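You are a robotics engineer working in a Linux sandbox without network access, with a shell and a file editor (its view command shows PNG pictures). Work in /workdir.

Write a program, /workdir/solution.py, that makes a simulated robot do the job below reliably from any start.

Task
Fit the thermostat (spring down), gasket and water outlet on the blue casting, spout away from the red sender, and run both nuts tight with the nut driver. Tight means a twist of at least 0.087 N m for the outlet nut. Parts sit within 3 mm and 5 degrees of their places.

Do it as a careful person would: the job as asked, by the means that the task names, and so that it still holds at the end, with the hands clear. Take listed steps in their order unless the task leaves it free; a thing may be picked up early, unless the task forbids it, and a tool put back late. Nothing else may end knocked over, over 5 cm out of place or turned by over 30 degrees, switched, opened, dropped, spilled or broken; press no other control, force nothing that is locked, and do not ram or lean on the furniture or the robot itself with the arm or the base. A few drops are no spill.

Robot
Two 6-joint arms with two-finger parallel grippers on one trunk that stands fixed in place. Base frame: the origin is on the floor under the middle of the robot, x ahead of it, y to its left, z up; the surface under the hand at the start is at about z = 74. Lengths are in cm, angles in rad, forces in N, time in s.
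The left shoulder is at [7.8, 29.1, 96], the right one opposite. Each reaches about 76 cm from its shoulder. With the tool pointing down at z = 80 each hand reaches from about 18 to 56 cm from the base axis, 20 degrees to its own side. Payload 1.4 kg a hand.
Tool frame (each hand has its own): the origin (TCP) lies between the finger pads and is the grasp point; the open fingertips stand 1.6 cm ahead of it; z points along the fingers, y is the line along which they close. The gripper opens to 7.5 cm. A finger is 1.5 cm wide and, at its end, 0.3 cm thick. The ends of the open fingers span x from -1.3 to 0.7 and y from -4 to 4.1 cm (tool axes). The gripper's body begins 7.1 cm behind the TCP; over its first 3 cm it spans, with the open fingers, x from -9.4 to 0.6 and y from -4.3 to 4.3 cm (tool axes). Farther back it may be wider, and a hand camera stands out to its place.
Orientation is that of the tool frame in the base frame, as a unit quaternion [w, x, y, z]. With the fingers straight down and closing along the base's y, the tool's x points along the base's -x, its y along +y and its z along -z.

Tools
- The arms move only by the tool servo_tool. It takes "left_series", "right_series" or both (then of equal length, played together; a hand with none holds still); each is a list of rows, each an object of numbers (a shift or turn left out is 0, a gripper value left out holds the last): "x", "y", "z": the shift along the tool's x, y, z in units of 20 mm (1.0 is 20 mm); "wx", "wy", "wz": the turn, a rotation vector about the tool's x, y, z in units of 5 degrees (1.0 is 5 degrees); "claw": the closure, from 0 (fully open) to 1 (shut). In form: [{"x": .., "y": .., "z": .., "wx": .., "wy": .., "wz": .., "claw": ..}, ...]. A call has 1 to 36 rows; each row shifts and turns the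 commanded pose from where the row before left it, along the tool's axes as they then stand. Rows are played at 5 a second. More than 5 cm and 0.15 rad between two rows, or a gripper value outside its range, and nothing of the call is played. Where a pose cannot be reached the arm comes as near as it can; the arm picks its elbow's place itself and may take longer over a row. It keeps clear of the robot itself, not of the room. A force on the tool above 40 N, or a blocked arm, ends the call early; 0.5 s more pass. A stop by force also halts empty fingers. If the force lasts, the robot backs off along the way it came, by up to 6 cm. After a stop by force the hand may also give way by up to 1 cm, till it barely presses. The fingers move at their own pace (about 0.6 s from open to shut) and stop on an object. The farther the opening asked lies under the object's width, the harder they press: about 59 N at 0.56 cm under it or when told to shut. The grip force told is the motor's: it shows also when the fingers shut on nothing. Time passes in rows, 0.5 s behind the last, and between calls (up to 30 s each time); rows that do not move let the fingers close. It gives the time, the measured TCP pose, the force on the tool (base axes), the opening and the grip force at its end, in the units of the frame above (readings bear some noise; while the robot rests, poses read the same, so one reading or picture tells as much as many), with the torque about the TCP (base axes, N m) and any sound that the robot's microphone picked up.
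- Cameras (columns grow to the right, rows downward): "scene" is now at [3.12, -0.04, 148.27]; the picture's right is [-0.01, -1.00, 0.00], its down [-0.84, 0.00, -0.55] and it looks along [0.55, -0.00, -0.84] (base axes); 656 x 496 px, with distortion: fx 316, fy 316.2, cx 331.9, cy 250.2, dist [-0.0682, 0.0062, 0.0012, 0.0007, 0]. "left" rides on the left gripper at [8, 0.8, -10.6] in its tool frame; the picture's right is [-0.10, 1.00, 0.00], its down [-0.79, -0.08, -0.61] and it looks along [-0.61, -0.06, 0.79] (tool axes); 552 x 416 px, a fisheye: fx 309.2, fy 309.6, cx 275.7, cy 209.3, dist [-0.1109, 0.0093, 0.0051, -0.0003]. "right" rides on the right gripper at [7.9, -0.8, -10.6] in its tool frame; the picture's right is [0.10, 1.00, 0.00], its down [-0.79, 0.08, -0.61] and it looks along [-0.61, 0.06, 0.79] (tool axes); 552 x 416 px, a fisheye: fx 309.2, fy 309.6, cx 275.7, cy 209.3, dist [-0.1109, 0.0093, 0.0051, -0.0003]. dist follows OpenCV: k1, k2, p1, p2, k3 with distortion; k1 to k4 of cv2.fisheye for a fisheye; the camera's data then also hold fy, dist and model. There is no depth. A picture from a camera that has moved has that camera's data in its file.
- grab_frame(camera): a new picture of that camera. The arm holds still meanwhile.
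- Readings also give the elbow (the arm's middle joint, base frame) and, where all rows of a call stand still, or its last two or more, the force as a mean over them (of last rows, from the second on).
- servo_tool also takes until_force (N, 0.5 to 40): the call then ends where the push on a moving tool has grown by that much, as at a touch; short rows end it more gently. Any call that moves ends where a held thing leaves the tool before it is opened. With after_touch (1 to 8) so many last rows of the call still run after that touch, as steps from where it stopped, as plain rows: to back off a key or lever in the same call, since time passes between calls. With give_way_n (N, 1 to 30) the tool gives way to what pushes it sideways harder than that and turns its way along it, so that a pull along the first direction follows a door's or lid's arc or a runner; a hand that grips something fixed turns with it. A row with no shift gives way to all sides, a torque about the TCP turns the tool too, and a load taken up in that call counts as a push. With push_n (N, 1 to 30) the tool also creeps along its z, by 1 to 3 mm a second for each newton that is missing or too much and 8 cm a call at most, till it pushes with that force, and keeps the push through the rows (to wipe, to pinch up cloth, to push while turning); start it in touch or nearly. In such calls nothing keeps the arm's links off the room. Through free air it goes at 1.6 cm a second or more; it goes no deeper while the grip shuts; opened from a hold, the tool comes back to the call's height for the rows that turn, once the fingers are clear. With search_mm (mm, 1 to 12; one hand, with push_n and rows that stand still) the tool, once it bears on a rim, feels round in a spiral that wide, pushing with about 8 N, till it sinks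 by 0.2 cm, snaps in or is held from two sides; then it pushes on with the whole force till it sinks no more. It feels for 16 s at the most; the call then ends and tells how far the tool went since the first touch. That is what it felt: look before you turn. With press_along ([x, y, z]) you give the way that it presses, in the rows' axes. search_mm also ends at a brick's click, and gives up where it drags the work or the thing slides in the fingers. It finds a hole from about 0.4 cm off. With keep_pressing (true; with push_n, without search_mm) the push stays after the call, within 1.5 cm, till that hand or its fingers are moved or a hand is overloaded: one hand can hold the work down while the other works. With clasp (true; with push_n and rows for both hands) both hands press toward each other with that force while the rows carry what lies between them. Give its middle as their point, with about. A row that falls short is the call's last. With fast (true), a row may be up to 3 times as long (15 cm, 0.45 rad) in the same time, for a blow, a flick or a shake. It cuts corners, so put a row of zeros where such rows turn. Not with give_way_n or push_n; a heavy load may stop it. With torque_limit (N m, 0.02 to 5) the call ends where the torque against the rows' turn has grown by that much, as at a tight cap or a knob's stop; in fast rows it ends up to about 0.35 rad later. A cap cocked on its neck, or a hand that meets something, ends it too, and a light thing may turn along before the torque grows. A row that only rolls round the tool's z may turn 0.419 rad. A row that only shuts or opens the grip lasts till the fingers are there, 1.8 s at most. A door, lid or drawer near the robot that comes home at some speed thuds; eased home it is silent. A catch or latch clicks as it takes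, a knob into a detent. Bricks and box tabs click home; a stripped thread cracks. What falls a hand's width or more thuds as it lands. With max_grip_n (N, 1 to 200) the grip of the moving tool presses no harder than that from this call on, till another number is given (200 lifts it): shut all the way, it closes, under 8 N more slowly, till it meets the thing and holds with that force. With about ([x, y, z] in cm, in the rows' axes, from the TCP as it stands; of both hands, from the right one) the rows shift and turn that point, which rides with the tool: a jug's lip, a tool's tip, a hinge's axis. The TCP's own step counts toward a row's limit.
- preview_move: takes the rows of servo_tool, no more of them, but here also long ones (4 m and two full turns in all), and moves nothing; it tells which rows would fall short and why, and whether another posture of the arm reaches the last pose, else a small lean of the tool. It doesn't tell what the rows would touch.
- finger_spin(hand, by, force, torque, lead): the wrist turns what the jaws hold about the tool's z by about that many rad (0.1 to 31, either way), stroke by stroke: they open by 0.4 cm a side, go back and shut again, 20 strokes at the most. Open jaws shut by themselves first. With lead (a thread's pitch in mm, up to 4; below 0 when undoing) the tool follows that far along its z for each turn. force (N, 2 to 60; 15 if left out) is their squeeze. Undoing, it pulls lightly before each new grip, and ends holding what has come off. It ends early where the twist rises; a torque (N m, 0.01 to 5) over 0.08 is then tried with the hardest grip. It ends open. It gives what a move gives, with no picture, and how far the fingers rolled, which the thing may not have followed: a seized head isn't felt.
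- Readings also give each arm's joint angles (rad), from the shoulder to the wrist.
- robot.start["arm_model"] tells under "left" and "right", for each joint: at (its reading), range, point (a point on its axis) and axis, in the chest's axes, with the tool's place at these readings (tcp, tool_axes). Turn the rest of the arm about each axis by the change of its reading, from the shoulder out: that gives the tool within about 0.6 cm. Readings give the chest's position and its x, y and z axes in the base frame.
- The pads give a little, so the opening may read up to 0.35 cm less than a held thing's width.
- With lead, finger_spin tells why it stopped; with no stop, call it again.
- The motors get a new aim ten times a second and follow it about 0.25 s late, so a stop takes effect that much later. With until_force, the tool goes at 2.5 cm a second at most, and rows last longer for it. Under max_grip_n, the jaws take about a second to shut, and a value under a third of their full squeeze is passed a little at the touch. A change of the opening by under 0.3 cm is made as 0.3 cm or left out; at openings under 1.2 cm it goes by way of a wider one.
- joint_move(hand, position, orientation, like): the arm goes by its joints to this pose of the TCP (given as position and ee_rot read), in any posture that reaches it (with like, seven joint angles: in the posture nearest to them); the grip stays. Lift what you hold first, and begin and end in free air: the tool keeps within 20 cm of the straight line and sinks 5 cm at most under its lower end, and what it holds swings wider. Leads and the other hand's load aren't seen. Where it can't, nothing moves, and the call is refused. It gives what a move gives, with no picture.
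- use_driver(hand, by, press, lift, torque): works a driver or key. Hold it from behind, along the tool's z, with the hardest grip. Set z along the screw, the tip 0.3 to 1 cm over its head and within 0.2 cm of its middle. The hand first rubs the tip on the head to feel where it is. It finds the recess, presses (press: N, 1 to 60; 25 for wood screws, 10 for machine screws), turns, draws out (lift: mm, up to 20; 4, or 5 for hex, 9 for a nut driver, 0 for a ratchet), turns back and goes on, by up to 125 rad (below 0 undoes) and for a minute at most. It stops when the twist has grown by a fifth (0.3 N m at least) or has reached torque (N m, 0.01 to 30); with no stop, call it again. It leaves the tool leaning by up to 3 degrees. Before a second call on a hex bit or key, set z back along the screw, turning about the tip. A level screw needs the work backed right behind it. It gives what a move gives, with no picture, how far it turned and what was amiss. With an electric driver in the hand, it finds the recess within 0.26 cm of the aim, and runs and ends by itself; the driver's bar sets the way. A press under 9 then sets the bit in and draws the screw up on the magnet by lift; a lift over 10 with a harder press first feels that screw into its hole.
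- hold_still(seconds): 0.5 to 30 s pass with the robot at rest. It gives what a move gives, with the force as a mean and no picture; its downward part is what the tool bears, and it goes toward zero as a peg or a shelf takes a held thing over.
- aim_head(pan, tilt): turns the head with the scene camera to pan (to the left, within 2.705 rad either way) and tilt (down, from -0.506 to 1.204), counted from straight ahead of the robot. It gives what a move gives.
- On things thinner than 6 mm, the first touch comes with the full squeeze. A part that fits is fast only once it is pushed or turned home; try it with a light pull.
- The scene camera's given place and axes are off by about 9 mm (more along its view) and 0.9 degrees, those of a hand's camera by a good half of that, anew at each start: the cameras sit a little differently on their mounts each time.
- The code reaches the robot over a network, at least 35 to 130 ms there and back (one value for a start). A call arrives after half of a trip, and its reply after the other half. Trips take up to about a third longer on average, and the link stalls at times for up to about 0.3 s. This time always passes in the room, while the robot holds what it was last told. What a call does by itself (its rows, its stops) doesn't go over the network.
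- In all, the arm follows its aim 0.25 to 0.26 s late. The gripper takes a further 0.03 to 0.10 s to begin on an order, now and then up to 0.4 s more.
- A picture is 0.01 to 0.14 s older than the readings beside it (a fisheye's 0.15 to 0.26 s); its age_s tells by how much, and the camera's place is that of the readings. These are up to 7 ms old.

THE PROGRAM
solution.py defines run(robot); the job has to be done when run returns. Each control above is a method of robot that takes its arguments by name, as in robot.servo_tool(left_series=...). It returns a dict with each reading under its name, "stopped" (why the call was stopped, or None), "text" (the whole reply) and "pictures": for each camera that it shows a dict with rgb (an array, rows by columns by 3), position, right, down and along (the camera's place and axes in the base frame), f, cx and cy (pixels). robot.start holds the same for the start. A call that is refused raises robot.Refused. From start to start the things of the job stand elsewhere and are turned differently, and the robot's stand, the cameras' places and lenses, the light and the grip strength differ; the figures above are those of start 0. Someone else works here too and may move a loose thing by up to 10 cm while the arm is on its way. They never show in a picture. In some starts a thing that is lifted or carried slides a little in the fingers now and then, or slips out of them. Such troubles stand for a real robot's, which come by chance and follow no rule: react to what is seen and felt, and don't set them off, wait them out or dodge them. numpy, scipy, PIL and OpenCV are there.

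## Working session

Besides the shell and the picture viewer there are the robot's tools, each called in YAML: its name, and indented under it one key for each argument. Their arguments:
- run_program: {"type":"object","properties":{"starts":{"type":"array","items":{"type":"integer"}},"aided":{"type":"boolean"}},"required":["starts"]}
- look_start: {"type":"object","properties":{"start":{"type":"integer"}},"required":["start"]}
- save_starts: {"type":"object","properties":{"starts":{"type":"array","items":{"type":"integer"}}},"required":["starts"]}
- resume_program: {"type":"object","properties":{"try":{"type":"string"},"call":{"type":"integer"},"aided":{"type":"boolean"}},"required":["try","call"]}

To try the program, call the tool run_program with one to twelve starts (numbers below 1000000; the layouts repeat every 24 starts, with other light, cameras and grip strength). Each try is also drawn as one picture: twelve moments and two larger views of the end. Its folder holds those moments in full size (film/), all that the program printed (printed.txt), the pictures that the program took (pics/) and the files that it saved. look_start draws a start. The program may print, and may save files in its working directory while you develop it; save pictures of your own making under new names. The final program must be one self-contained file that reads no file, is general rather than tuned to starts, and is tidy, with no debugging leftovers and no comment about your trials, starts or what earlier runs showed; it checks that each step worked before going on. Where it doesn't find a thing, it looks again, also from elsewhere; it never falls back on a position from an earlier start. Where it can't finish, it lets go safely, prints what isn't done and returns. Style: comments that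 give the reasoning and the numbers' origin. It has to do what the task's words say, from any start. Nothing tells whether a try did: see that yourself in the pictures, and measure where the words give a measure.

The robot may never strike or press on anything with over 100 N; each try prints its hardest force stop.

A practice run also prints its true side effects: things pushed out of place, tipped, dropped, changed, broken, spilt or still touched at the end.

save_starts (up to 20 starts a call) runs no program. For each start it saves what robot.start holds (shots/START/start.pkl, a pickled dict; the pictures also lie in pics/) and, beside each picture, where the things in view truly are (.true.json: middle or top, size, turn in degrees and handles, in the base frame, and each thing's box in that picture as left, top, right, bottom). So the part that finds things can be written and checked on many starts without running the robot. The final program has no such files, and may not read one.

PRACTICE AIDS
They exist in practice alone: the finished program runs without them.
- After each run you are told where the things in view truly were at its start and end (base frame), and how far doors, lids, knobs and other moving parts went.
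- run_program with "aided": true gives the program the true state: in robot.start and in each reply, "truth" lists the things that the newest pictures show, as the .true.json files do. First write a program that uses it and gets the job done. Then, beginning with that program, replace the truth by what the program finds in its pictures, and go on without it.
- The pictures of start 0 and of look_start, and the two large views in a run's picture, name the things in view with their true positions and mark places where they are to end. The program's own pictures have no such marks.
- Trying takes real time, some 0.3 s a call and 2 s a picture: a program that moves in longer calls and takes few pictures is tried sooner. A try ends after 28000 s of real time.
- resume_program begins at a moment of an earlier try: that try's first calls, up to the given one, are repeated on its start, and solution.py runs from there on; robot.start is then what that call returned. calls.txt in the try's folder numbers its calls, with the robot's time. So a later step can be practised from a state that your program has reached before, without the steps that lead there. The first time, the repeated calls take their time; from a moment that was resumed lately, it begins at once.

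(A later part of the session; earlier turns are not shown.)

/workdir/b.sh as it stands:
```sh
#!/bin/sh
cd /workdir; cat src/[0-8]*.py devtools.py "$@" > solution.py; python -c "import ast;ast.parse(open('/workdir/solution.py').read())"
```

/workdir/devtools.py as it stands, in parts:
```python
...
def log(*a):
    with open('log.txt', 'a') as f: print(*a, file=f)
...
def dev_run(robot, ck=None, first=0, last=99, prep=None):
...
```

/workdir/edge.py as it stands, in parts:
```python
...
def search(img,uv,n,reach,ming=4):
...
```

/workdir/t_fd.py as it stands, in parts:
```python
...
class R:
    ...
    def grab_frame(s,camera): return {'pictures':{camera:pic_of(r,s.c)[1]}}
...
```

```bash
cd /workdir && cat src/55_things.py src/60_bench.py
```

```text
# ---------------------------------------------------------------- loose things

def degrees(*args):
    return np.arange(*args) * DEG


def spun(t, step):
    return np.array([t @ turn(Z, a) for a in degrees(0, 360, step)])


def spread_out(poses, balls):
    return np.einsum('nij,bj->nbi', poses[:, :3, :3], balls[:, :3]) + poses[:, None, :3, 3]


def pinches(point, depth, headings, leans):
    return [pinch(point, heading, lean, depth) for heading in headings for lean in leans]


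def over_board(point):
    """How far inside the board's edge a point is."""
    return min(15 - abs(point[0] - 5), 34 - abs(point[1]))


def spread(pose, across, up, tilt, spin):
    """A covariance in a thing's own frame, from spreads along and about the board's axes."""
    rot = np.kron(np.eye(2), pose[:3, :3])
    return rot.T @ np.diag(np.square([across, across, up, tilt, tilt, spin])) @ rot


class Thing:
    """A loose thing: how it looks, how it can lie and how it can be held.

    middle, size: the middle and about the least width of its patch of paint
    rests: the ways it can lie, as (tilt, the direction in its own frame that it has fallen to, headings to try)
    twins: turns in its own frame that leave it the same
    width, room: the jaws' opening on it, and how much more to come in; squeeze: their force
    weight: in N, from how far the arm sags with it"""

    def __init__(self, name, shape, paint, middle, size, rests, twins, width, room, squeeze, weight=0.0):
        self.name, self.shape, self.paint, self.middle, self.size = name, shape, paint, np.array(middle, float), size
        self.twins, self.width, self.open, self.squeeze = np.array(twins), width, width + room, squeeze
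        self.weight, self.loosened = weight, width + 0.5      # the least opening that lets it go
        self.in_hand = shape
        self.corners = np.vstack([solid[3] for solid in shape.solids])
        self.rests = [self.laid(turn(Z, a * DEG) @ turn(Y, tilt * DEG) @ turn(Z, -towards * DEG))
                      for tilt, towards, headings in rests for a in headings]
        ways = (np.array(self.rests)[:, None] @ self.twins).reshape(-1, 4, 4)
        self.ways = ways[np.unique(ways[:, 2, :3].round(2) + 0.0, axis=0, return_index=True)[1]]      # whatever the heading
        few = self.corners[np.unique(np.round(self.corners / 0.7), axis=0, return_index=True)[1]]
        self.balls = np.c_[few, np.zeros(len(few))]
        self.grasps, self.penalty = np.zeros((0, 4, 4)), np.zeros(0)
        self.pose = self.goal = self.slack = self.home = None
        self.last = shift(-8, 0, 0)             # where it was last known to be
        self.fitted = self.turned = self.tight = False

    def belongs(self, goal, *slack):
        """Its place in the end, and how far from that it may seem to be: across, up, in tilt and in spin (degrees)."""
        self.goal, self.slack = goal, np.array(slack)
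        return self

    def in_place(self):
        if self.pose is None:
            return False
        off = inv(self.goal) @ self.like(self.pose, self.goal)
        return ([np.hypot(*off[:2, 3]), off[2, 3], tilt_of(off) / DEG, abs(yaw_of(off)) / DEG] < self.slack).all()

    def laid(self, pose):
        return raised(pose, -apply(pose, self.corners)[:, 2].min())

    def allow(self, grasps, penalty=0.0):
        """Add grasps (tool poses in its own frame), save those in which the open hand would be inside it."""
        grasps, balls = np.array(grasps), hand_balls(self.open)
        grasps = grasps[(self.shape.clearance(spread_out(grasps, balls)) - balls[:, 3]).min(1) > 0]
        self.grasps = np.concatenate([self.grasps, grasps])
        self.penalty = np.r_[self.penalty, np.full(len(grasps), penalty)]
        return self

    def like(self, pose, other):
        """Of the poses that look the same as this one, the nearest to another."""
        twins = pose @ self.twins
        return twins[np.einsum('nij,ij->n', twins[:, :3, :3], other[:3, :3]).argmax()]

    def guesses(self, view, masked, scenery):
        """Resting poses, with scores, on the patches of its paint that are not masked."""
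        found = []
        middles = np.array([apply(rest, self.middle) for rest in self.rests])
        for uv in view.patches(self.paint, self.size, masked):
            for level, height in ((a, b) for a in LEVELS for b in set(middles[:, 2].round(2))):
                place = view.on_level(uv, level + height)[0]
                room = scenery.clearance(np.vstack([ring(0.5 * self.size, level - 0.1, 8), (level + 0.3) * Z]) + place * [1, 1, 0])
                borne, free = level == TABLE or room[:-1].min() < 0, room[-1] > 0 or over_board(place) < 0.5 * self.size
                if borne and free:
                    found += [sweep(self.shape, frame(place - middle) @ rest, view, self.paint, 0.7 * self.size)
                              for rest, middle in zip(self.rests, middles) if middle[2].round(2) == height]
        return found


# The heights of all that a thing can lie on: table, board, cleats, the casting's two ledges, blocks, face and flange.
LEVELS = (TABLE, BOARD_TOP, -4.9, -4.35, -3.0, -2.6, 0, GASKET_THICK + FLANGE_THICK)
MAKESHIFT = 3.0      # the penalty of a grasp that only serves to lay a thing down better
FALLEN = 2.0         # and of one that only serves to stand the driver in its holder


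def make_nut_thing(side):
    nut = Thing('nut', NUT, BRASS, [0, 0, 0], 0.5, [(0, 0, (0, 20, 40)), (90, 90, range(0, 180, 30))],
                [*spun(np.eye(4), 60), *spun(turn(X, np.pi), 60)], 1.0, 1.1, 30)
    # Next to the board's edge there is only room for fingers that are set back or come at an angle to the flats;
    # the closing pads then turn the nut square.
    for askew in (0, -20, 20):
        for back in (0, 0.3, 0.55):
            grasps = [g for a in degrees(askew, 360 + askew, 60)
                      for g in pinches(apply(turn(Z, a), [-back, 0, 0]), 0.3, [a], degrees(0, 41, 8))]
            nut.allow(grasps, MAKESHIFT if back > 0.4 else 2 * back + 0.03 * abs(askew))
    # A nut on its side is taken across its corners, if need be only by its nearer end.
    lying = turn(Y, np.pi / 2) @ turn(Z, -np.pi / 2)
    for back, steepest in ((0, 40), (0.3, 40), (0.55, 32), (0.7, 16), (0.85, 16)):
        nut.allow([twin @ inv(lying) @ g for twin in nut.twins
                   for g in pinches([-back, 0, 0], 0.4, [0], degrees(-16, steepest + 1, 8))], MAKESHIFT + 3 * back)
    return nut.belongs(shift(0, side * STUD_Y, NUT_STARTED), 0.2, 0.3, 12, 180)


def make_things():
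    same, every = np.eye(4), range(0, 360, 20)
    thermostat = Thing('thermostat', THERMOSTAT, BRASS, [0, 0, 0], 2.0, [(0, 0, [0]), (56, 0, every), (146, 0, every)],
                       spun(same, 15), 3.1, 1.6, 40, 0.7)
    thermostat.allow(pinches([0, 0, 0.72], 0.45, degrees(0, 360, 15), degrees(-45, 61, 7.5)))
    thermostat.belongs(shift(0, 0, SEAT), 0.2, 0.13, 2.5, 180)
    # The gasket is taken by its wall, between the rails that it lies on; with this squeeze it bears a push of 8 N.
    gasket = Thing('gasket', GASKET, GREEN, [0, 0, 0], 3.0, [(0, 0, range(0, 180, 15))], spun(same, 180), 1.35, 1.0, 35)
    for a in np.r_[degrees(-20, 21, 10), degrees(160, 201, 10)]:
        gasket.allow(pinches(apply(turn(Z, a), [3.02, 0, 0.08]), 0.45, [a - 90 * DEG, a + 90 * DEG], degrees(0, 51, 7.5)))
    # One that has fallen is taken wherever its wall is free, if need be with the fingertips on the board.
    for depth, penalty in ((0.45, 1.0), (0.22, 1.5)):
        for a in np.r_[degrees(-45, 46, 15), degrees(135, 226, 15)]:
            gasket.allow(pinches(apply(turn(Z, a), [3.05, 0, 0.08]), depth, [a - 90 * DEG, a + 90 * DEG], degrees(-10, 41, 10)), penalty)
    gasket.belongs(same, 0.25, 0.22, 3.5, 4).home = shift(6.5, 22, -4.7)
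    outlet = Thing('outlet', OUTLET, GREY, [0.8, 0, 2.0], 3.6, [(0, 0, range(0, 360, 15))], [same], 5.2, 1.6, 200, 1.6)
    outlet.allow(pinches([0, 0, 2.0], 0.95, degrees(0, 360, 10), degrees(0, 61, 7.5)))
    outlet.belongs(shift(0, 0, GASKET_THICK), 0.25, 0.25, 3, 4)
    driver = Thing('nut driver', DRIVER, BRASS, [0, 0, 7.0], 2.4, [(0, 0, [0]), (90, 90, every)], spun(same, 60), 2.85, 2.3, 200, 1.2)
    driver.allow(pinches([0, 0, 7.4], 2.0, degrees(0, 360, 60), degrees(10, 66, 5)))
    # A fallen driver is taken across its handle. Only with the hand leaning well towards the socket can it be stood up.
    lying = turn(Y, np.pi / 2) @ turn(Z, -np.pi / 2)
    for headings, leans, penalty in (([0], degrees(-30, -19, 5), FALLEN), ([0, np.pi], degrees(0, 41, 10), MAKESHIFT)):
        driver.allow([twin @ inv(lying) @ g for twin in driver.twins for g in pinches([7, 0, 0], 1.1, headings, leans)], penalty)
    # Next to the casting or far away it takes what there is: either end of the handle, askew, or leaning sideways.
    for along, askew, (roll, depth) in product((5.6, 7, 8.6), (0, -22, 22), ((0, 0.9), (-15, 0.6), (15, 0.6), (30, 0.3), (-30, 0.3))):
        grasps = [shift(along, 0, 0) @ turn(X, roll * DEG) @ g
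                  for g in pinches([0, 0, 0], depth, degrees(askew, 360 + askew, 180), degrees(-15, 61, 15))]
        driver.allow([twin @ inv(lying) @ g for twin in driver.twins for g in grasps],
                     MAKESHIFT + 0.5 + 0.3 * abs(along - 6.5) + 0.03 * (abs(askew) + abs(roll)))
    # From close by, the handle's glossy rim mirrors the room rather than showing its paint.
    driver.loosened, driver.in_hand = driver.open, make_driver(ANY)
    driver.home = driver.belongs(frame([*HOLDER[:2], BOARD_TOP]), 0.4, 0.6, 8, 180).goal
    return [thermostat, gasket, outlet, driver, make_nut_thing(1), make_nut_thing(-1)]


# ---------------------------------------------------------------- the bench: where things are, and getting about

# Places that the hand cameras are pointed at to see the whole bench; the later ones only when something is missing.
SURVEY = [(-9, 4), (-9, 21), (6, 6), (-9, -4), (-9, -21), (7, -16)]
OUTSKIRTS = [(10, -4), (8, 22), (8, -27), (-19, 12), (-19, -12), (-12, 34), (-12, -34)]
# Long moves stay above the tallest loose thing, since any of them may have been moved.
LOOSE_ZONE = Shape().solid(box((-30, 21), (-45, 45), (TABLE, 3.2)))


class Bench:
    """Both hands, where everything is, and moving among it."""

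    def __init__(self, robot):
        self.robot = robot
        self.hands = [Hand(robot, 'left'), Hand(robot, 'right')]
        self.things = make_things()
        self.thermostat, self.gasket, self.outlet, self.driver, *self.nuts = self.things
        self.room = Shape()
        self.blind = 0        # pictures in a row that did not show the board in its place

    def other(self, hand):
        return self.hands[hand is self.hands[0]]

    def holder(self, thing):
        return next((hand for hand in self.hands if hand.held is thing), None)

    def loose(self, but=()):
        for hand in self.hands:
            if hand.held:
                hand.held.pose = hand.load
        return sum((t.shape.placed(t.pose) for t in self.things if t.pose is not None and not t.fitted and t not in but), Shape())

    def scenery(self):
        """What stays put: the cameras find their own place by it."""
        fitted = [t.shape.placed(t.pose) for t in self.things if t.fitted]
        return sum(fitted, BOARD + (CASTING if fitted else BARE_CASTING))

    def all_but(self, *things):
        rest = [t.shape.placed(t.pose) for t in self.things if t.fitted and t not in things]
        return sum(rest, self.loose(things) + BOARD + CASTING)

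    # -- finding things

    def find_board(self):
        """Find the board by the blue casting in the head's picture, and start the arms' estimates from it."""
        for hand in self.hands:
            if hand.estimate.foot is None:
                hand.swing([hand.rest])
            else:
                self.park(hand)
        for pan, tilt in ((0, 1.0), (0.4, 0.9), (-0.4, 0.9), (0, 1.15)):
            self.robot.aim_head(pan=pan, tilt=tilt)
            view = View(self.robot.grab_frame(camera='scene')['pictures']['scene'])
            _, _, stats, middles = cv2.connectedComponentsWithStats((view.paint(BLUE, 2.0) > 0.5).astype(np.uint8))
            found = []
            for pixels, uv in zip(stats[1:, 4], middles[1:]):
                p = view.on_level(uv, FACE - 2.5)[0]
                # From the head the casting covers about 150 square cm.
                if 40 < pixels * (np.linalg.norm(p - view.eye) / view.focal[0]) ** 2 < 400 and np.hypot(*p[:2]) < 80:
                    for yaw in (0, -0.3, 0.3):
                        guess = shift(p[0] + 1.5, p[1], FACE) @ turn(Z, yaw)
                        guess = guess @ screw(search_paint(self.scenery(), guess, [view], [2, 2, 0.3, 0.01, 0.01, 0.12])[0])
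                        found.append(fit_edges(self.scenery(), guess, [view], [1, 1, 1, 0.02, 0.02, 0.03], widest=3))
            best = max(found, key=lambda fit: fit.merit, default=None)
            if best and best.merit > 0.5:
                break
        else:
            raise Failed('the blue casting was not found')
        # The head's view is least sure along its own direction, so slide along that to the known height.
        place = view.on_level(view.pixels(best.pose[:3, 3]), FACE)[0]
        board = frame((place + [*best.pose[:2, 3], FACE]) / 2) @ turn(Z, yaw_of(best.pose))
        for hand in self.hands:
            hand.estimate.place(board)
        self.blind = 0
        # The table, the instruction leaflet behind the board, and the robot's own beam.
        self.room = Shape().solid(box((-60, 60), (-90, 90), (TABLE - 9, TABLE))).solid(box((20.7, 40), (-23, 23), (TABLE, 25)))
        self.room += Shape().solid(box((0, 17), (-45, 45), (74, 93))).placed(inv(board))

    def look(self, hand):
        view = hand.look(self.scenery(), self.loose())
        self.blind = 0 if view.fit else self.blind + view.strange
        if self.blind > 1:
            raise Failed('the board is not where it was')
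        return view

    def look_at(self, hand, point, unlike=None):
        """Go to where a point shows 17 cm beyond the fingertips, if need be well away from an earlier view; take a picture."""
        towards = point - apply(hand.estimate.base(), hand.arm.root)
        aside, lean = (a.ravel() for a in np.meshgrid(degrees(-45, 46, 15), degrees(0, 61, 7.5)))
        poses = np.array([tool_pose(point, np.arctan2(towards[1], towards[0]) + a, b) @ shift(3, 0, -17)
                          for a, b in zip(aside, lean)])
        cost = self.costs(hand, poses, WIDEST, self.room + LOOSE_ZONE, 0) + aside ** 2 + 2 * lean ** 2
        if unlike:
            cost -= 0.15 * np.linalg.norm((poses @ hand.mount)[:, :3, 3] - unlike.eye, axis=1).clip(0, 14)
        if np.isinf(cost.min()):
            return None
        self.go(hand, poses[cost.argmin()], WIDEST)
        return self.look(hand)

    def look_from_afar(self, point, unlike=None):
        """The same, with the nearer hand that can."""
        hands = sorted(self.hands, key=lambda hand: np.linalg.norm(apply(hand.estimate.base(), hand.arm.root) - point))
        return self.look_at(hands[0], point, unlike) or self.look_at(hands[1], point, unlike)

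    def survey(self):
        views = [self.look_at(self.hands[y < 0], np.array([x, y, BOARD_TOP])) for x, y in SURVEY]
        for thing in (self.driver, self.gasket, self.thermostat, self.outlet, *self.nuts):
            self.spot(thing, [view for view in views if view and view.fit])

    def spot(self, thing, views):
        """Find a thing in new pictures, wherever it lies; says whether they show it."""
        others, taken, before = self.all_but(thing), self.loose([thing]), thing.pose
        # The casting's face and bolts are as grey as the outlet; otherwise only things of the same paint mislead.
        masked = others if thing.paint == GREY else taken + others.of_paint(thing.paint)
        guesses = sorted((g for view in views for g in thing.guesses(view, masked, others)), key=lambda g: -g[0])
        guesses = [pose for score, pose in guesses if score > 0.1 and taken.clearance(apply(pose, thing.middle)) > 0]
        known = [g for g in (before, thing.home) if g is not None]
        if thing is self.driver and before is None:
            known += [thing.home @ turn(Z, a * DEG) for a in (-20, 20)]
        if before is None and gap(thing.last, thing.goal)[0] < 6:
            known.append(frame(thing.goal[:3, 3]) @ turn(Z, yaw_of(thing.last) * (thing.slack[3] > 90)))
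        fits = [fit_edges(thing.shape, g, views, spread(g, 0.1 + 0.15 * thing.size, 0.04, 0.01, 0.2), others, widest=4)
                for g in guesses[:10 if thing in self.nuts else 5] + known]

        def worth(fit):
            # Most things stand on the board or table, and most stay where they were.
            low = apply(fit.pose, thing.corners)[:, 2].min() < BOARD_TOP + 0.2
            stayed = before is not None and gap(fit.pose, before)[0] < 1.5
            return fit.merit + 0.03 * (abs(fit.pose[2, 2]) > 0.9) + 0.03 * low + 0.1 * stayed

        best = max(fits, default=None, key=worth)
        if best and not (thing is self.driver and tilt_of(best.pose) < 0.2) and (thing not in self.nuts or best.merit < 0.55):
            # It may lean on something, so free its height and tilt where that fits clearly better.
            tries = [(best.pose, 1, 3)] + [(g, 2.5, 16) for g in [best.pose] + known if best.merit < 0.6]
            free = max((locate(thing.shape, g, views, spread(g, 0.1 * thing.size * k, 0.15 * k, 0.08 * k, 0.1 * k), others, draws=n)
                        for g, k, n in tries), key=worth)
            best = free if free.merit > max(best.merit + 0.06, 0.65) else best
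        if best is None or best.merit < 0.55:
            thing.pose = None
            return False
        stayed = before is not None and gap(thing.like(best.pose, before), before)[1] < 0.6
        thing.pose = thing.last = thing.like(best.pose, before) if stayed else best.pose
        return True

    def find(self, thing):
        """Look for a lost thing from one place after another, beginning where it was."""
        near = thing.last[:3, 3]
        places = sorted(SURVEY + OUTSKIRTS, key=lambda p: np.linalg.norm(p - near[:2]))
        for point in [[*near[:2], min(near[2], 0)]] + [[*p, BOARD_TOP] for p in places]:
            view = self.look_from_afar(np.array(point))
            if view and view.fit and self.spot(thing, [view]):
                # If it leans on something, one picture leaves its distance open.
                seen, second = thing.pose, self.look_from_afar(apply(thing.pose, thing.middle), view)
                if second and second.fit and not self.spot(thing, [view, second]):
                    thing.pose = seen
                return
        raise Failed(f'the {thing.name} was not found')

    # -- getting about

    def clearances(self, poses, balls, obstacles):
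        return (obstacles.clearance(spread_out(np.asarray(poses), balls)) - balls[:, 3]).min(1)

    def travel(self, hand, target, opening=None):
        """Swing the arm to a pose, over whatever is in the way."""
        balls = hand_balls(max(hand.opening, opening or 0))
        if hand.held:
            balls = np.vstack([balls, np.c_[apply(hand.grip, hand.held.balls[:, :3]), hand.held.balls[:, 3]]])
        obstacles = self.all_but(hand.held) + self.room

        def above(pose, height):
            """Higher up the arm reaches less far, so draw back as well where needed."""
            back = unit((apply(hand.estimate.base(), hand.arm.root) - pose[:3, 3]) * [1, 1, 0])
            angles = hand.estimate.angles(np.array([frame(s * back + height * Z) @ pose for s in np.arange(0, height + 1)]))
            good = np.flatnonzero(hand.arm.room(angles) > 0.01)
            return [angles[good[0]]] if height > 0.5 and len(good) else []

        goal = hand.estimate.angles(target)
        if hand.arm.room(goal) < 0:
            raise Failed(f'a pose is out of the {hand.side} arm\'s reach')
        ends = np.array([hand.pose, target])
        needed = min(1.5, self.clearances(ends, balls, obstacles).min() - 0.1)
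        least = np.zeros(2)
        if gap(*ends)[0] > 9:
            least = np.maximum(0, LOOSE_ZONE.solids[0][3][:, 2].max() + 1 - (spread_out(ends, balls)[..., 2] - balls[:, 3]).min(1))
        heights = sorted(((a, b) for a in (0, 4, 9, 15) for b in (0, 4, 9, 15)), key=sum)
        for a, b in [*(least + heights), *heights]:
            way = above(hand.pose, a) + above(target, b) + [goal]
            path = np.vstack([np.linspace(a, b, int(2 + 50 * abs(a - b).max())) for a, b in zip([hand.q] + way, way)])
            if self.clearances([hand.estimate.tool(q) for q in path], balls, obstacles).min() >= needed:
                return hand.swing(way, opening)
        raise Failed(f'no free way for the {hand.side} arm')

    def park(self, hand):
        if abs(hand.q - hand.rest).max() > 0.1:
            self.travel(hand, hand.estimate.tool(hand.rest))

    def go(self, hand, target, opening=None):
        self.park(self.other(hand))
        self.travel(hand, target, opening)

    def costs(self, hand, poses, opening, obstacles, hover=3.0):
        """How awkward each tool pose is, with the way down to it; infinite where it can't be had."""
        shape, poses = poses.shape[:-2], poses.reshape(-1, 4, 4)
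        cost = np.zeros(len(poses))
        for height in (0, hover):
            q = hand.estimate.angles(raised(poses, height))
            # A nearly straight elbow makes the hand's place uncertain.
            cost += np.where(hand.arm.room(q) > 0.06, 2 * np.maximum(0, 1.0 - q[:, 2] - hand.arm.bend) ** 2
                             + 0.03 * q[:, 5] ** 2 + 0.05 * q[:, 4] ** 2, np.inf)
        # Fingers that point upward or along the table are never of use.
        good = np.flatnonzero(np.isfinite(cost) & (poses[:, 2, 2] < -0.15))
        free = np.full(len(poses), -1.0)
        if len(good):
            poses, back = np.unique(poses[good].round(3), axis=0, return_inverse=True)
            balls = hand_balls(opening)
            free[good] = np.minimum(*[self.clearances(raised(poses, h), balls, obstacles) for h in (0.35, hover)])[back.ravel()]
        return (cost + np.where(free > 0.1, 2 * np.maximum(0, 0.45 - free), np.inf)).reshape(shape)
```

```bash
cd /workdir && ls runs | tail -40 && for d in runs/03[5-7]*; do echo "== $d"; grep -h "Trying again" $d/printed.txt | cut -c1-170; done; cat ed.py; cat devtools.py | head -80
```

```text
031_start33
031_start34
031_start43
031_start44
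031_start45
032_start0
032_start1
032_start18
032_start19
032_start2
032_start21
032_start3
032_start9
033_start24
033_start25
033_start27
033_start28
033_start32
033_start33
033_start34
033_start43
033_start50
033_start53
033_start59
033_start9
034_start24
035_start24
036_start24
037_start24
037_start27
037_start32
037_start43
037_start53
037_start60
037_start61
037_start62
037_start63
037_start64
037_start65
037_start66
== runs/035_start24
== runs/036_start24
== runs/037_start24
== runs/037_start27
== runs/037_start32
== runs/037_start43
== runs/037_start53
Trying again, since the left arm was stopped: stopped in row 9 (left hand): the held thing left the tool; the commanded pose is now the measured one.
== runs/037_start60
== runs/037_start61
Trying again, since the left arm was stopped: stopped in row 4 (left hand): the held thing left the tool; the commanded pose is now the measured one.
== runs/037_start62
Trying again, since the outlet has slid in the fingers.
== runs/037_start63
Trying again, since the left arm was stopped: stopped in row 7 (left hand): the held thing left the tool; the commanded pose is now the measured one.
== runs/037_start64
== runs/037_start65
Trying again, since the left arm was stopped: stopped in row 10 (left hand): the held thing left the tool; the commanded pose is now the measured one.
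== runs/037_start66
def sub(f,a,b,n=1):
    s=open(f).read(); assert s.count(a)>=1,(f,a); open(f,'w').write(s.replace(a,b) if n==0 else s.replace(a,b,n))
def cut(f,a,b,new):
    s=open(f).read(); i=s.index(a); j=len(s) if b is None else s.index(b,i); open(f,'w').write(s[:i]+new+s[j:])
GE,V,M,E,H,T,B,G,J=['/workdir/src/'+n+'.py' for n in '10_geometry 20_vision 30_models 40_estimate 50_hand 55_things 60_bench 70_handling 80_job'.split()]
D='/workdir/devtools.py'


# ---------------------------------------------------------------- DEV
import pickle, os, time
np.set_printoptions(precision=2, suppress=True, linewidth=170)
class Spy:
    def __init__(s, robot): s._r = robot; s.calls = 0; s.start = robot.start; s.truth = robot.start.get('truth'); s.Refused = robot.Refused; s.t = 0; s.tq = None
    def __getattr__(s, n):
        if n.startswith('_'): raise AttributeError(n)
        f = getattr(s._r, n)
        def g(**k):
            r = f(**k); s.calls += 1
            if 'pictures' in r and r['pictures'] and r.get('truth'): s.truth = r['truth']
            s.t = r.get('time_s', s.t)
            if s.tq is not None and n == 'servo_tool': s.tq.append(r)
            if r.get('stopped'): log(f'[{s.calls}] STOPPED', r['stopped'])
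            tail = r.get('text', '').split('head pan, tilt')[-1].split(']', 1)[-1].strip() if 'head pan, tilt' in r.get('text', '') else ''
            if n == 'servo_tool' and tail and 'mean' not in tail: log(f'[{s.calls}] TEXT', tail[:200])
            return r
        return g
class _P(pickle.Pickler):
    def persistent_id(s, o): return 'robot' if isinstance(o, Spy) else None
    def reducer_override(s, o):
        if isinstance(o, type) and o.__name__ in _MINE: return (eval, ('__import__("builtins")._cls["%s"]' % o.__name__,))
        return NotImplemented
_MINE = ('Hand', 'Bench', 'Thing', 'Shape', 'Estimate', 'Linkage', 'View', 'Fit', 'Job', 'Handling')
import builtins
builtins._cls = globals()
def dump(o, name):
    for h in getattr(o[0], 'hands', []): h.lens.rgb = np.broadcast_to(np.uint8(0), h.lens.rgb.shape)
    with open(name, 'wb') as f: _P(f).dump(o)
def undump(name, robot=None):
    class U(pickle.Unpickler):
        def persistent_load(s, p): return robot
    return U(open(name, 'rb')).load()
def checkpoint(b, name):
    dump((b, b.robot.calls, getattr(b.robot, 'origin', None)), f'ck_{name}.pkl')
def resume(robot, path):
    b, robot.calls, robot.origin = undump(path, robot)
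    for t, n in zip(b.things, make_things()):
        n.pose, n.fitted, n.tight = t.pose, t.fitted, t.tight; n.turned = getattr(t, 'turned', False); n.last = getattr(t, 'last', n.last); t.__dict__.update(n.__dict__)
    return b
def true(robot, name):
    return [(np.array(t['centre']) - robot.origin, t['yaw'], t['tilt']) for t in robot.truth if t['name'].endswith(name)]
def overlay(robot, v, items, name, centre=None, r=70):
    sc = 2 if centre is None else max(2, int(300 / r))
    im = cv2.resize((255 * (v.rgb[..., ::-1] / 255.) ** .75).astype(np.uint8), None, fx=sc, fy=sc, interpolation=cv2.INTER_CUBIC)
    for shape, t, others in items:
        e = v.edges_of(shape, t, others)
        if not len(e): continue
        uv, n = v.normals(e, t); o, s = v.steps(uv, n, e[:, 16], 2); ok = (s * np.exp(-.5 * (o / .7) ** 2)).max(1) > 0.2
        for u, k in zip(uv, ok): cv2.circle(im, tuple(int(a) for a in ((u + .5) * sc - .5) * 8), int(8 * max(.6, sc / 5)), (0, 255, 0) if k else (0, 0, 255), -1, cv2.LINE_AA, 3)
    if centre is not None:
        c = (v.pixels(centre) * sc).astype(int); r = int(r * sc); im = cv2.copyMakeBorder(im, r, r, r, r, 0); c = np.clip(c, 0, np.array(im.shape[1::-1]) - 2 * r); im = im[c[1]:c[1] + 2 * r, c[0]:c[0] + 2 * r]
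    cv2.imwrite(f'o_{robot.calls:03d}_{name}.png', im[::-1, ::-1] if v.fisheye else im)
def log(*a):
    with open('log.txt', 'a') as f: print(*a, file=f)
def truth_of(robot, t):
    if not robot.truth or getattr(robot, 'origin', None) is None: return ''
    n = {'thermostat': 'wax thermostat', 'outlet': 'water outlet', 'nut': 'outlet nut', 'nut driver': 'driver'}.get(t.name, t.name)
    c = true(robot, n)
    if not c: return ' true ?'
    if t.pose is not None: c = [min(c, key=lambda k: np.linalg.norm(k[0] - t.pose[:3, 3]))]
    return ' true ' + ' '.join('%s y%d t%d' % (k[0].round(1), wrap((k[1] + 90) * DEG) / DEG, k[2]) for k in c)
def ps(p): return 'None' if p is None else '%s y%.0f t%.1f' % (p[:3, 3], yaw_of(p) / DEG, tilt_of(p) / DEG)
_last = {}
def hook(cls, name, after=None, before=None):
    f = getattr(cls, name)
    def g(self, *a, **k):
        if before: before(self, *a, **k)
        t0 = time.process_time(); r = f(self, *a, **k); _last['cpu_' + name] = _last.get('cpu_' + name, 0) + time.process_time() - t0
        if after: after(self, r, *a, **k)
        return r
    setattr(cls, name, g)
def instrument():
    global locate
    loc = locate
    def locate(*a, **k):
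        f = loc(*a, **k); _last['fits'] = _last.get('fits', []) + [f]; return f
    def L(s, *a): log('[%d]' % s.robot.calls, *a)
```

```bash
cd /workdir && for d in runs/03[0-7]*; do python3 - "$d" <<'E'
import sys,re,os
d=sys.argv[1]
if not os.path.exists(d+'/log.txt'): sys.exit()
L=open(d+'/log.txt').read().split('\n')
step=None; out=[]
for i,l in enumerate(L):
    if l.startswith('=='): step=l[:30]
    if 'left the tool' in l and 'STOPPED' in l: out.append((step.split()[1:4], re.search(r'row \d+',l).group()))
    if 'slid in' in l: out.append((step.split()[1:4],'slid'))
print(d,out)
E
done; grep -n -B12 -A6 "STOPPED" runs/037_start61/log.txt | cut -c1-230
```

```text
runs/030_start0 []
runs/030_start1 [(['5', 'tightening', 'the'], 'row 6')]
runs/030_start17 []
runs/030_start18 []
runs/030_start19 [(['3', 'starting', 'the'], 'row 5')]
runs/030_start20 [(['1', 'the', 'gasket'], 'row 5')]
runs/030_start21 []
runs/030_start23 []
runs/030_start3 []
runs/030_start4 [(['1', 'the', 'gasket'], 'row 8')]
runs/030_start5 [(['1', 'the', 'gasket'], 'row 6'), (['2', 'the', 'outlet'], 'row 7')]
runs/030_start9 []
runs/031_start24 [(['1', 'the', 'gasket'], 'row 8')]
runs/031_start25 [(['1', 'the', 'gasket'], 'row 10'), (['1', 'the', 'gasket'], 'row 7')]
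runs/031_start27 []
runs/031_start28 [(['1', 'the', 'gasket'], 'row 4'), (['4', 'starting', 'the'], 'slid')]
runs/031_start30 [(['1', 'the', 'gasket'], 'row 6')]
runs/031_start31 [(['4', 'starting', 'the'], 'slid')]
runs/031_start32 [(['4', 'starting', 'the'], 'slid'), (['4', 'starting', 'the'], 'slid')]
runs/031_start33 [(['1', 'the', 'gasket'], 'row 6'), (['1', 'the', 'gasket'], 'row 5')]
runs/031_start34 [(['4', 'starting', 'the'], 'slid'), (['4', 'starting', 'the'], 'slid'), (['4', 'starting', 'the'], 'slid'), (['4', 'starting', 'the'], 'slid'), (['4', 'starting', 'the'], 'slid'), (['4', 'starting', 'the'], 'slid')]
runs/031_start43 [(['4', 'starting', 'the'], 'slid'), (['4', 'starting', 'the'], 'slid'), (['4', 'starting', 'the'], 'slid'), (['4', 'starting', 'the'], 'slid'), (['4', 'starting', 'the'], 'slid')]
runs/031_start44 [(['3', 'starting', 'the'], 'row 2'), (['3', 'starting', 'the'], 'row 1'), (['3', 'starting', 'the'], 'row 2'), (['3', 'starting', 'the'], 'row 1'), (['4', 'starting', 'the'], 'slid'), (['4', 'starting', 'the'], 'slid')]
runs/031_start45 []
runs/032_start3 []
runs/033_start24 []
runs/033_start25 []
runs/033_start27 []
runs/033_start28 [(['1', 'fitting', 'the'], 'row 21'), (['3', 'starting', 'the'], 'slid')]
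runs/033_start32 []
runs/033_start33 [(['4', 'starting', 'the'], 'row 3')]
runs/033_start34 [(['6', 'tightening', 'the'], 'row 5')]
runs/033_start43 []
runs/033_start50 []
runs/033_start53 [(['1', 'fitting', 'the'], 'row 7'), (['5', 'tightening', 'the'], 'row 6')]
runs/033_start59 []
runs/033_start9 [(['1', 'fitting', 'the'], 'row 4'), (['1', 'fitting', 'the'], 'row 12'), (['4', 'starting', 'the'], 'row 1'), (['4', 'starting', 'the'], 'row 4')]
runs/034_start24 []
runs/035_start24 []
runs/036_start24 []
runs/037_start24 []
runs/037_start27 []
runs/037_start32 []
runs/037_start43 []
runs/037_start53 [(['1', 'fitting', 'the'], 'row 9')]
runs/037_start60 []
runs/037_start61 [(['1', 'fitting', 'the'], 'row 4')]
runs/037_start62 [(['2', 'fitting', 'the'], 'slid')]
runs/037_start63 [(['5', 'tightening', 'the'], 'row 7')]
runs/037_start64 []
runs/037_start65 [(['1', 'fitting', 'the'], 'row 10')]
runs/037_start66 []
15-[30]  pick thermostat True 2.96
16-[32]   held [-0.18  0.17  4.97] y-15 t0.4 m 0.94 0.94 dg [ 0. -0. -0.] F [ 1.2 -1.6  2. ]  true [-0.2  0.2  4.2] y-140 t0
17-[34]   held [-0.1   0.05  3.  ] y-15 t0.4 m 0.93 0.93 dg [ 0.01 -0.   -0.  ] F [-6.2  3.  -0.2]  true [-0.1  0.   2.3] y-140 t0
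18-[38]   held [-0.02  0.03  0.76] y-15 t0.3 m 0.95 0.96 dg [-0.01  0.    0.  ] F [ 0.5 -0.5  1.4]  true [0.  0.  0.1] y-142 t1
19-[42]  rubbed 0.4 7.5 [-0.14  0.06 -0.31] y-15 t0.5
20-[43]   held [-0.02  0.01 -0.15] y-15 t0.3 m 0.97 0.97 dg [ 0.01 -0.01  0.03] F [ 2.6 -1.9  8.7]  true [ 0.   0.  -0.9] y-142 t0
21-[47]   look jump left [-0.1   0.06 -0.23] 0.74
22-[47]  check thermostat [ 0.09 -0.05 -0.17] y-15 t0.1 m 0.91  true [ 0.1  0.  -0.9] y-142 t0
23-== 1 fitting the gasket call 47 t=94 real 191
24-[47]  plan gasket left pen 0.0 lean 22 q [ -5.  49.  -9. -52. -20. -64.] -> [-34.  45. -14. -51. -13. -35.] goal
25-[49]  spot gasket [ 6.52 22.01 -4.62] y-0 t0.3  true [ 6.5 22.  -4.6] y0 t0
26-[49]  plan gasket left pen 0.0 lean 23 q [ -5.  49.  -9. -52. -21. -64.] -> [-34.  45. -14. -51. -13. -35.] goal
27:[58] STOPPED stopped in row 4 (left hand): the held thing left the tool; the commanded pose is now the measured one
28-[58] TEXT stopped in row 4 (left hand): the held thing left the tool; the commanded pose is now the measured one
29-  FAIL the left arm was stopped: stopped in row 4 (left hand): the held thing left the tool; the commanded pose is now the measured one
30-[63]  FIND gasket
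31-[65]  spot gasket [ 6.27 22.22 -4.67] y5 t0.6  true [ 6.2 22.2 -4.6] y6 t0
32-[67]  spot gasket [ 6.23 22.22 -4.62] y5 t1.0  true [ 6.2 22.2 -4.6] y6 t0
33-[67]  plan gasket left pen 0.0 lean 23 q [ -5.  48.  -8. -51. -21. -69.] -> [-33.  46. -15. -48. -17. -45.] goalTraceback (most recent call last):
  File "<stdin>", line 8, in <module>
AttributeError: 'NoneType' object has no attribute 'split'
Traceback (most recent call last):
  File "<stdin>", line 8, in <module>
AttributeError: 'NoneType' object has no attribute 'split'
Traceback (most recent call last):
  File "<stdin>", line 8, in <module>
AttributeError: 'NoneType' object has no attribute 'split'
Traceback (most recent call last):
  File "<stdin>", line 8, in <module>
AttributeError: 'NoneType' object has no attribute 'split'
Traceback (most recent call last):
  File "<stdin>", line 8, in <module>
AttributeError: 'NoneType' object has no attribute 'split'
Traceback (most recent call last):
  File "<stdin>", line 8, in <module>
AttributeError: 'NoneType' object has no attribute 'split'
Traceback (most recent call last):
  File "<stdin>", line 8, in <module>
AttributeError: 'NoneType' object has no attribute 'split'
```

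```bash
cd /workdir && sed -n 80,200p devtools.py; ls runs/037_start61 | head -30; sed -n 47,60p runs/037_start61/calls.txt | cut -c1-200
```

```text
    def L(s, *a): log('[%d]' % s.robot.calls, *a)
    def looked(s, v, h):
        _last['view'] = v; _last['fits'] = []
        g = [t for t in s.robot.truth or [] if 'parts board' in t['name']]
        if not v.fit or v.fit.share < .6: L(s, '  POOR LOOK', h.side, v.fit and '%.2f %d' % (v.fit.share, v.fit.count))
        elif np.linalg.norm(h.pose[:3, 3] - _last['p'][:3, 3]) > .25: L(s, '  look jump', h.side, h.pose[:3, 3] - _last['p'][:3, 3], '%.2f' % v.fit.share)
    hook(Bench, 'look', looked, lambda s, h: _last.update(p=h.pose))
    def pic(s, t, tag):
        if t.pose is not None: overlay(s.robot, _last['view'], [(t.shape, t.pose, s.all_but(t))], tag + '_' + t.name.replace(' ', ''), t.pose[:3, 3], 40 if t.name == 'nut' else 140)
    def spotted(s, r, t, vs):
        L(s, ' spot', t.name, ps(t.pose), truth_of(s.robot, t))
        if len(vs) == 1: pic(s, t, 'spot')
    hook(Bench, 'spot', spotted)
    hook(Bench, 'find', None, lambda s, t: L(s, ' FIND', t.name))
    def planned(s, r, t, *a, **k):
        h, g, p, fin = r; T = t.pose @ g; i = abs(t.grasps - g).sum((1, 2)).argmin()
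        L(s, ' plan', t.name, h.side, 'pen %.1f lean %.0f' % (t.penalty[i], np.arccos(-T[2, 2]) / DEG), 'q', (h.estimate.angles(T) / DEG).round(), '->', (h.estimate.angles(p @ g) / DEG).round(), 'goal' if fin else 'STOP ' + ps(p))
    hook(Handling, 'plan', planned)
    hook(Handling, 'pick', lambda s, r, h, t, g: L(s, ' pick', t.name, r, h.opening))
    def seen(s, r, h, *a):
        s.loose(); L(s, '  held', ps(r), 'm', *['%.2f' % m for m in [f.merit for f in _last['fits'][:2]] + sorted(f.merit for f in _last['fits'][2:])[-1:]], 'dg', (inv(_last['g']) @ h.grip)[:3, 3], 'F', h.force, truth_of(s.robot, h.held)); pic(s, h.held, 'held')
    sh = Handling.see_held
    def see_held(s, h, *a):
        _last.update(g=h.grip)
        try: return sh(s, h, *a)
        finally:
            if h.held: seen(s, h.load, h)
    Handling.see_held = see_held
    hook(Handling, 'rub', lambda s, r, h, p, rad, f: L(s, ' rubbed', rad, f, ps(h.load)))
    hook(Handling, 'lift', lambda s, r, h, z: h.held is s.driver and L(s, ' lifted', ps(h.load), 'F', h.force))
    hook(Job, 'see_nut', lambda s, r, h, n, st: (L(s, ' see_nut', ps(n.pose), truth_of(s.robot, n)), pic(s, n, 'see')))
    hook(Job, 'hook_in', lambda s, r, *a: L(s, ' hook_in', r))
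    c = Job.check
    def check(s, h, t):
        try: c(s, h, t)
        finally: f = (_last['fits'] or [Fit(np.eye(4), 0, 0, 0, 0, 0)])[-1]; L(s, ' check', t.name, ps(f.pose), 'm %.2f' % f.merit, truth_of(s.robot, t)); pic(s, t, 'check')
    Job.check = check
    d = Job.drive
    def drive(s, h, end):
        s.robot.tq = []
        try: d(s, h, end)
        finally: L(s, ' drive', len(s.robot.tq), np.array([r[h.side + '_torque'][2] for r in s.robot.tq])[np.r_[0:4, -8:0] if len(s.robot.tq) > 8 else slice(None)], 'open', *np.percentile([r[h.side + '_opening'] for r in s.robot.tq], [0, 50, 100])); s.robot.tq = None
    Job.drive = drive
    def failed(s, *a): Exception.__init__(s, *a); log('  FAIL', *a)
    Failed.__init__ = failed
    hook(Bench, 'travel'); hook(Bench, 'costs')
import sys, traceback
def dev_run(robot, ck=None, first=0, last=99, prep=None):
    robot = Spy(robot); instrument(); t0 = time.time()
    if ck: job = resume(robot, ck)
    else:
        job = Job(robot); job.find_board()
        g = [t for t in robot.truth or [] if 'gasket' in t['name']]
        robot.origin = np.r_[np.array(g[0]['centre'][:2]) - [6.5, 22], 81] if g else None
        job.survey()
    name = ''
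    try:
        if prep: prep(job)
        for i, (name, step) in list(enumerate(job.steps()[1:]))[first:last]:
            checkpoint(job, str(i)); log('==', i, name, 'call', robot.calls, 't=%.0f' % robot.t, 'real %.0f' % (time.time() - t0))
            job.attempt(step)
        checkpoint(job, 'end')
        for h in job.hands * (last > 8): job.park(h)
        print('DONE')
    except Exception as e:
        log(traceback.format_exc()); print('FAILED', name, repr(e))
    log('real %.0f cpu %.0f' % (time.time() - t0, time.process_time()), {k: round(v) for k, v in _last.items() if k.startswith('cpu')})
    return job
calls.txt
ck_0.pkl
ck_1.pkl
ck_2.pkl
ck_3.pkl
ck_4.pkl
ck_5.pkl
ck_6.pkl
ck_7.pkl
ck_end.pkl
film
film.png
log.txt
o_020_spot_thermostat.png
o_030_held_thermostat.png
o_032_held_thermostat.png
o_034_held_thermostat.png
o_038_held_thermostat.png
o_043_held_thermostat.png
o_047_check_thermostat.png
o_049_spot_gasket.png
o_065_spot_gasket.png
o_069_spot_gasket.png
o_076_held_gasket.png
o_078_held_gasket.png
o_080_held_gasket.png
o_085_held_gasket.png
o_091_check_gasket.png
o_094_spot_outlet.png
o_104_held_outlet.png
47 94.1 s grab_frame
48 97.7 s servo_tool
49 97.8 s grab_frame
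50 100.2 s servo_tool
51 100.3 s grab_frame
52 102.2 s servo_tool
53 103.1 s servo_tool
54 104.1 s servo_tool
55 105.1 s servo_tool
56 106.0 s servo_tool
57 108.0 s servo_tool
58 109.2 s servo_tool
59 110.0 s joint_move
60 110.7 s joint_move
```

```bash
cd /workdir && cat > xe.py <<'E'
def run(robot):
    def prep(job):
        job.gasket.squeeze = 15
        job.robot.tq = []
    job = dev_run(robot, '/workdir/runs/037_start61/ck_1.pkl', first=1, last=2, prep=prep)
    for r in job.robot.tq[:14]: print(r['left_position'], r['left_opening'], r['left_grip_force'], r['stopped'])
E
./b.sh xe.py
```

```text
(no output)
```

resume_program:
  try: "037_start61"
  call: 47
  aided: true

```text
start 61: the program ran to its end; ended at 145 s after 26 calls; force stops 0; side effects: none; picture: runs/038_start61/film.png
truly, at the start (base frame, cm): brass wax thermostat middle [37.0, 17.2, 75.8], turned 142.0 degrees; outlet gasket middle [56.0, 24.0, 76.4], turned -90.0 degrees; water outlet middle [56.4, -18.0, 79.2], turned -90.0 degrees; outlet nut middle [35.7, -16.5, 74.4], turned -121.0 degrees; outlet nut middle [37.5, -6.1, 74.4], turned -31.0 degrees; stubby nut driver middle [46.0, -27.0, 80.4], turned -90.0 degrees; water jacket casting middle [48.7, 3.0, 79.0], turned -90.0 degrees; thermostat parts board middle [54.5, 2.0, 76.2], turned -90.0 degrees
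truly, at the end (base frame, cm): brass wax thermostat middle [49.6, 2.0, 80.1], turned 128.0 degrees; outlet gasket middle [49.5, 1.9, 81.1], turned -90.0 degrees; water outlet middle [56.4, -18.0, 79.2], turned -90.0 degrees; outlet nut middle [35.7, -16.5, 74.4], turned -121.0 degrees; outlet nut middle [37.5, -6.1, 74.4], turned -31.0 degrees; water jacket casting middle [48.7, 3.0, 79.0], turned -90.0 degrees; thermostat parts board middle [54.5, 2.0, 76.2], turned -90.0 degrees; stubby nut driver middle [46.0, -27.0, 80.4], turned -90.0 degrees; thermostat leaflet middle [81.0, 2.0, 87.3], turned -90.0 degrees
DONE
[53.35, 23.37, 81.87] 2.38 0.1 None
[53.19, 23.24, 79.26] 2.38 0.1 None
[53.14, 23.29, 78.21] 2.38 0.0 None
[53.09, 23.3, 78.12] 2.38 0.0 None
[53.19, 23.27, 78.07] 2.38 0.1 None
[53.02, 23.19, 77.95] 2.38 0.2 None
[53.04, 23.29, 77.96] 2.38 0.0 None
[53.06, 23.28, 77.98] 1.26 15.0 None
[53.1, 23.27, 82.21] 1.26 14.4 None
[46.33, 0.83, 86.67] 1.26 14.7 None
[46.41, 0.67, 84.71] 1.26 14.5 None
[46.44, 0.7, 84.72] 1.26 14.5 None
[46.47, 0.73, 84.63] 1.26 13.8 None
[46.35, 0.8, 83.72] 1.26 14.1 None
```

```bash
cd /workdir && sed -i 's/squeeze = 15/squeeze = 35/' xe.py && ./b.sh xe.py; grep "== 1" runs/037_start53/log.txt runs/037_start65/log.txt runs/033_start9/log.txt runs/031_start25/log.txt runs/031_start33/log.txt
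```

```text
runs/037_start53/log.txt:== 1 fitting the gasket call 44 t=88 real 175
runs/037_start65/log.txt:== 1 fitting the gasket call 47 t=95 real 192
runs/033_start9/log.txt:== 1 fitting the gasket call 46 t=100 real 188
runs/031_start25/log.txt:== 1 the gasket call 45 t=110 real 195
runs/031_start33/log.txt:== 1 the gasket call 56 t=120 real 207
```

resume_program:
  try: "037_start61"
  call: 47
  aided: true

```text
start 61: the program ran to its end; ended at 144 s after 26 calls; force stops 0; side effects: none; picture: runs/039_start61/film.png
truly, at the start (base frame, cm): brass wax thermostat middle [37.0, 17.2, 75.8], turned 142.0 degrees; outlet gasket middle [56.0, 24.0, 76.4], turned -90.0 degrees; water outlet middle [56.4, -18.0, 79.2], turned -90.0 degrees; outlet nut middle [35.7, -16.5, 74.4], turned -121.0 degrees; outlet nut middle [37.5, -6.1, 74.4], turned -31.0 degrees; stubby nut driver middle [46.0, -27.0, 80.4], turned -90.0 degrees; water jacket casting middle [48.7, 3.0, 79.0], turned -90.0 degrees; thermostat parts board middle [54.5, 2.0, 76.2], turned -90.0 degrees
truly, at the end (base frame, cm): brass wax thermostat middle [49.6, 2.0, 80.1], turned 128.0 degrees; outlet gasket middle [49.6, 2.0, 81.1], turned -90.0 degrees; water outlet middle [56.4, -18.0, 79.2], turned -90.0 degrees; outlet nut middle [35.7, -16.5, 74.4], turned -121.0 degrees; outlet nut middle [37.5, -6.1, 74.4], turned -31.0 degrees; water jacket casting middle [48.7, 3.0, 79.0], turned -90.0 degrees; thermostat parts board middle [54.5, 2.0, 76.2], turned -90.0 degrees; stubby nut driver middle [46.0, -27.0, 80.4], turned -90.0 degrees; thermostat leaflet middle [81.0, 2.0, 87.3], turned -90.0 degrees
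DONE
[53.37, 23.37, 81.92] 2.38 0.0 None
[53.21, 23.24, 79.26] 2.38 0.1 None
[53.21, 23.32, 78.32] 2.38 0.0 None
[52.95, 23.39, 77.83] 2.38 0.1 None
[53.33, 23.36, 78.22] 2.38 0.0 None
[53.19, 23.32, 78.1] 2.38 0.1 None
[52.95, 23.35, 77.95] 2.38 0.0 None
[52.95, 23.31, 77.96] 1.26 31.9 None
[52.96, 23.27, 82.26] 1.22 31.9 None
[46.34, 0.83, 86.61] 1.22 30.9 None
[46.46, 0.72, 84.86] 1.22 31.4 None
[46.49, 0.79, 84.62] 1.22 31.0 None
[46.34, 0.87, 83.78] 1.22 31.1 None
[46.34, 0.87, 83.78] 1.22 30.6 None
```

```bash
cd /workdir && cat > xe2.py <<'E'
import cv2
def run(robot):
    r = robot.start
    print(r['left_position'], r['left_opening'], r['left_grip_force'], r['left_ft_force'], [ (t['centre'], t['yaw'], t['tilt']) for t in r.get('truth') or [] if 'gasket' in t['name']])
    r = robot.grab_frame(camera='left')
    print([ (t['centre'], t['yaw'], t['tilt']) for t in r.get('truth') or [] if 'gasket' in t['name']])
    cv2.imwrite('g0.png', r['pictures']['left']['rgb'][::-1, ::-1, ::-1])
    for k in range(5):
        r = robot.servo_tool(left_series=[{'z': -0.2, 'x': 0.08}] * 2)
        print(r['left_position'], r['left_opening'], r['left_grip_force'], r['left_ft_force'], r['stopped'])
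        r = robot.grab_frame(camera='left')
        print([ (t['centre'], t['yaw'], t['tilt']) for t in r.get('truth') or [] if 'gasket' in t['name']])
        cv2.imwrite(f'g{k+1}.png', r['pictures']['left']['rgb'][::-1, ::-1, ::-1])
E
cp xe2.py solution.py
```

```text
(no output)
```

resume_program:
  try: "037_start61"
  call: 57
  aided: true

```text
start 61: the program ran to its end; ended at 113 s after 11 calls; force stops 0; side effects: none; picture: runs/040_start61/film.png
truly, at the start (base frame, cm): brass wax thermostat middle [37.0, 17.2, 75.8], turned 142.0 degrees; outlet gasket middle [56.0, 24.0, 76.4], turned -90.0 degrees; water outlet middle [56.4, -18.0, 79.2], turned -90.0 degrees; outlet nut middle [35.7, -16.5, 74.4], turned -121.0 degrees; outlet nut middle [37.5, -6.1, 74.4], turned -31.0 degrees; stubby nut driver middle [46.0, -27.0, 80.4], turned -90.0 degrees; water jacket casting middle [48.7, 3.0, 79.0], turned -90.0 degrees; thermostat parts board middle [54.5, 2.0, 76.2], turned -90.0 degrees
truly, at the end (base frame, cm): brass wax thermostat middle [49.6, 2.0, 80.1], turned 128.0 degrees; outlet gasket middle [55.4, 24.5, 76.4], turned -80.0 degrees; water outlet middle [56.4, -18.0, 79.2], turned -90.0 degrees; outlet nut middle [35.7, -16.5, 74.4], turned -121.0 degrees; outlet nut middle [37.5, -6.1, 74.4], turned -31.0 degrees; water jacket casting middle [48.7, 3.0, 79.0], turned -90.0 degrees; thermostat parts board middle [54.5, 2.0, 76.2], turned -90.0 degrees; stubby nut driver middle [46.0, -27.0, 80.4], turned -90.0 degrees; thermostat leaflet middle [81.0, 2.0, 87.3], turned -90.0 degrees
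[53.13, 23.26, 78.03] 1.19 31.4 [6.7, -0.7, 0.0] [([56.0, 24.1, 76.4], -88.0, 1)]
[([56.0, 24.1, 76.4], -88.0, 1)]
[53.01, 23.75, 78.42] 0.0 0.1 [1.0, -1.0, -0.8] stopped in row 2 (left hand): the held thing left the tool; the commanded pose is now the measured one
[([55.4, 24.5, 76.4], -80.0, 0)]
[52.84, 24.17, 78.8] 0.0 0.1 [7.1, -1.1, -1.8] None
[([55.4, 24.5, 76.4], -80.0, 0)]
[52.58, 24.82, 79.45] 0.0 0.1 [6.5, -1.0, -1.8] None
[([55.4, 24.5, 76.4], -80.0, 0)]
[52.47, 25.55, 79.87] 0.0 0.1 [5.9, -0.9, -1.5] None
[([55.4, 24.5, 76.4], -80.0, 0)]
[52.15, 26.13, 80.63] 0.0 0.1 [6.2, -0.4, -2.1] None
[([55.4, 24.5, 76.4], -80.0, 0)]
```

```bash
cd /workdir && python3 -c "
import cv2,numpy as np
a=[cv2.resize(cv2.imread(f'runs/040_start61/g{i}.png')[60:330,130:430],None,fx=2.4,fy=2.4,interpolation=cv2.INTER_CUBIC) for i in (0,1)]
cv2.imwrite('v/gg.png',np.hstack(a))"
```

```text
(no output)
```

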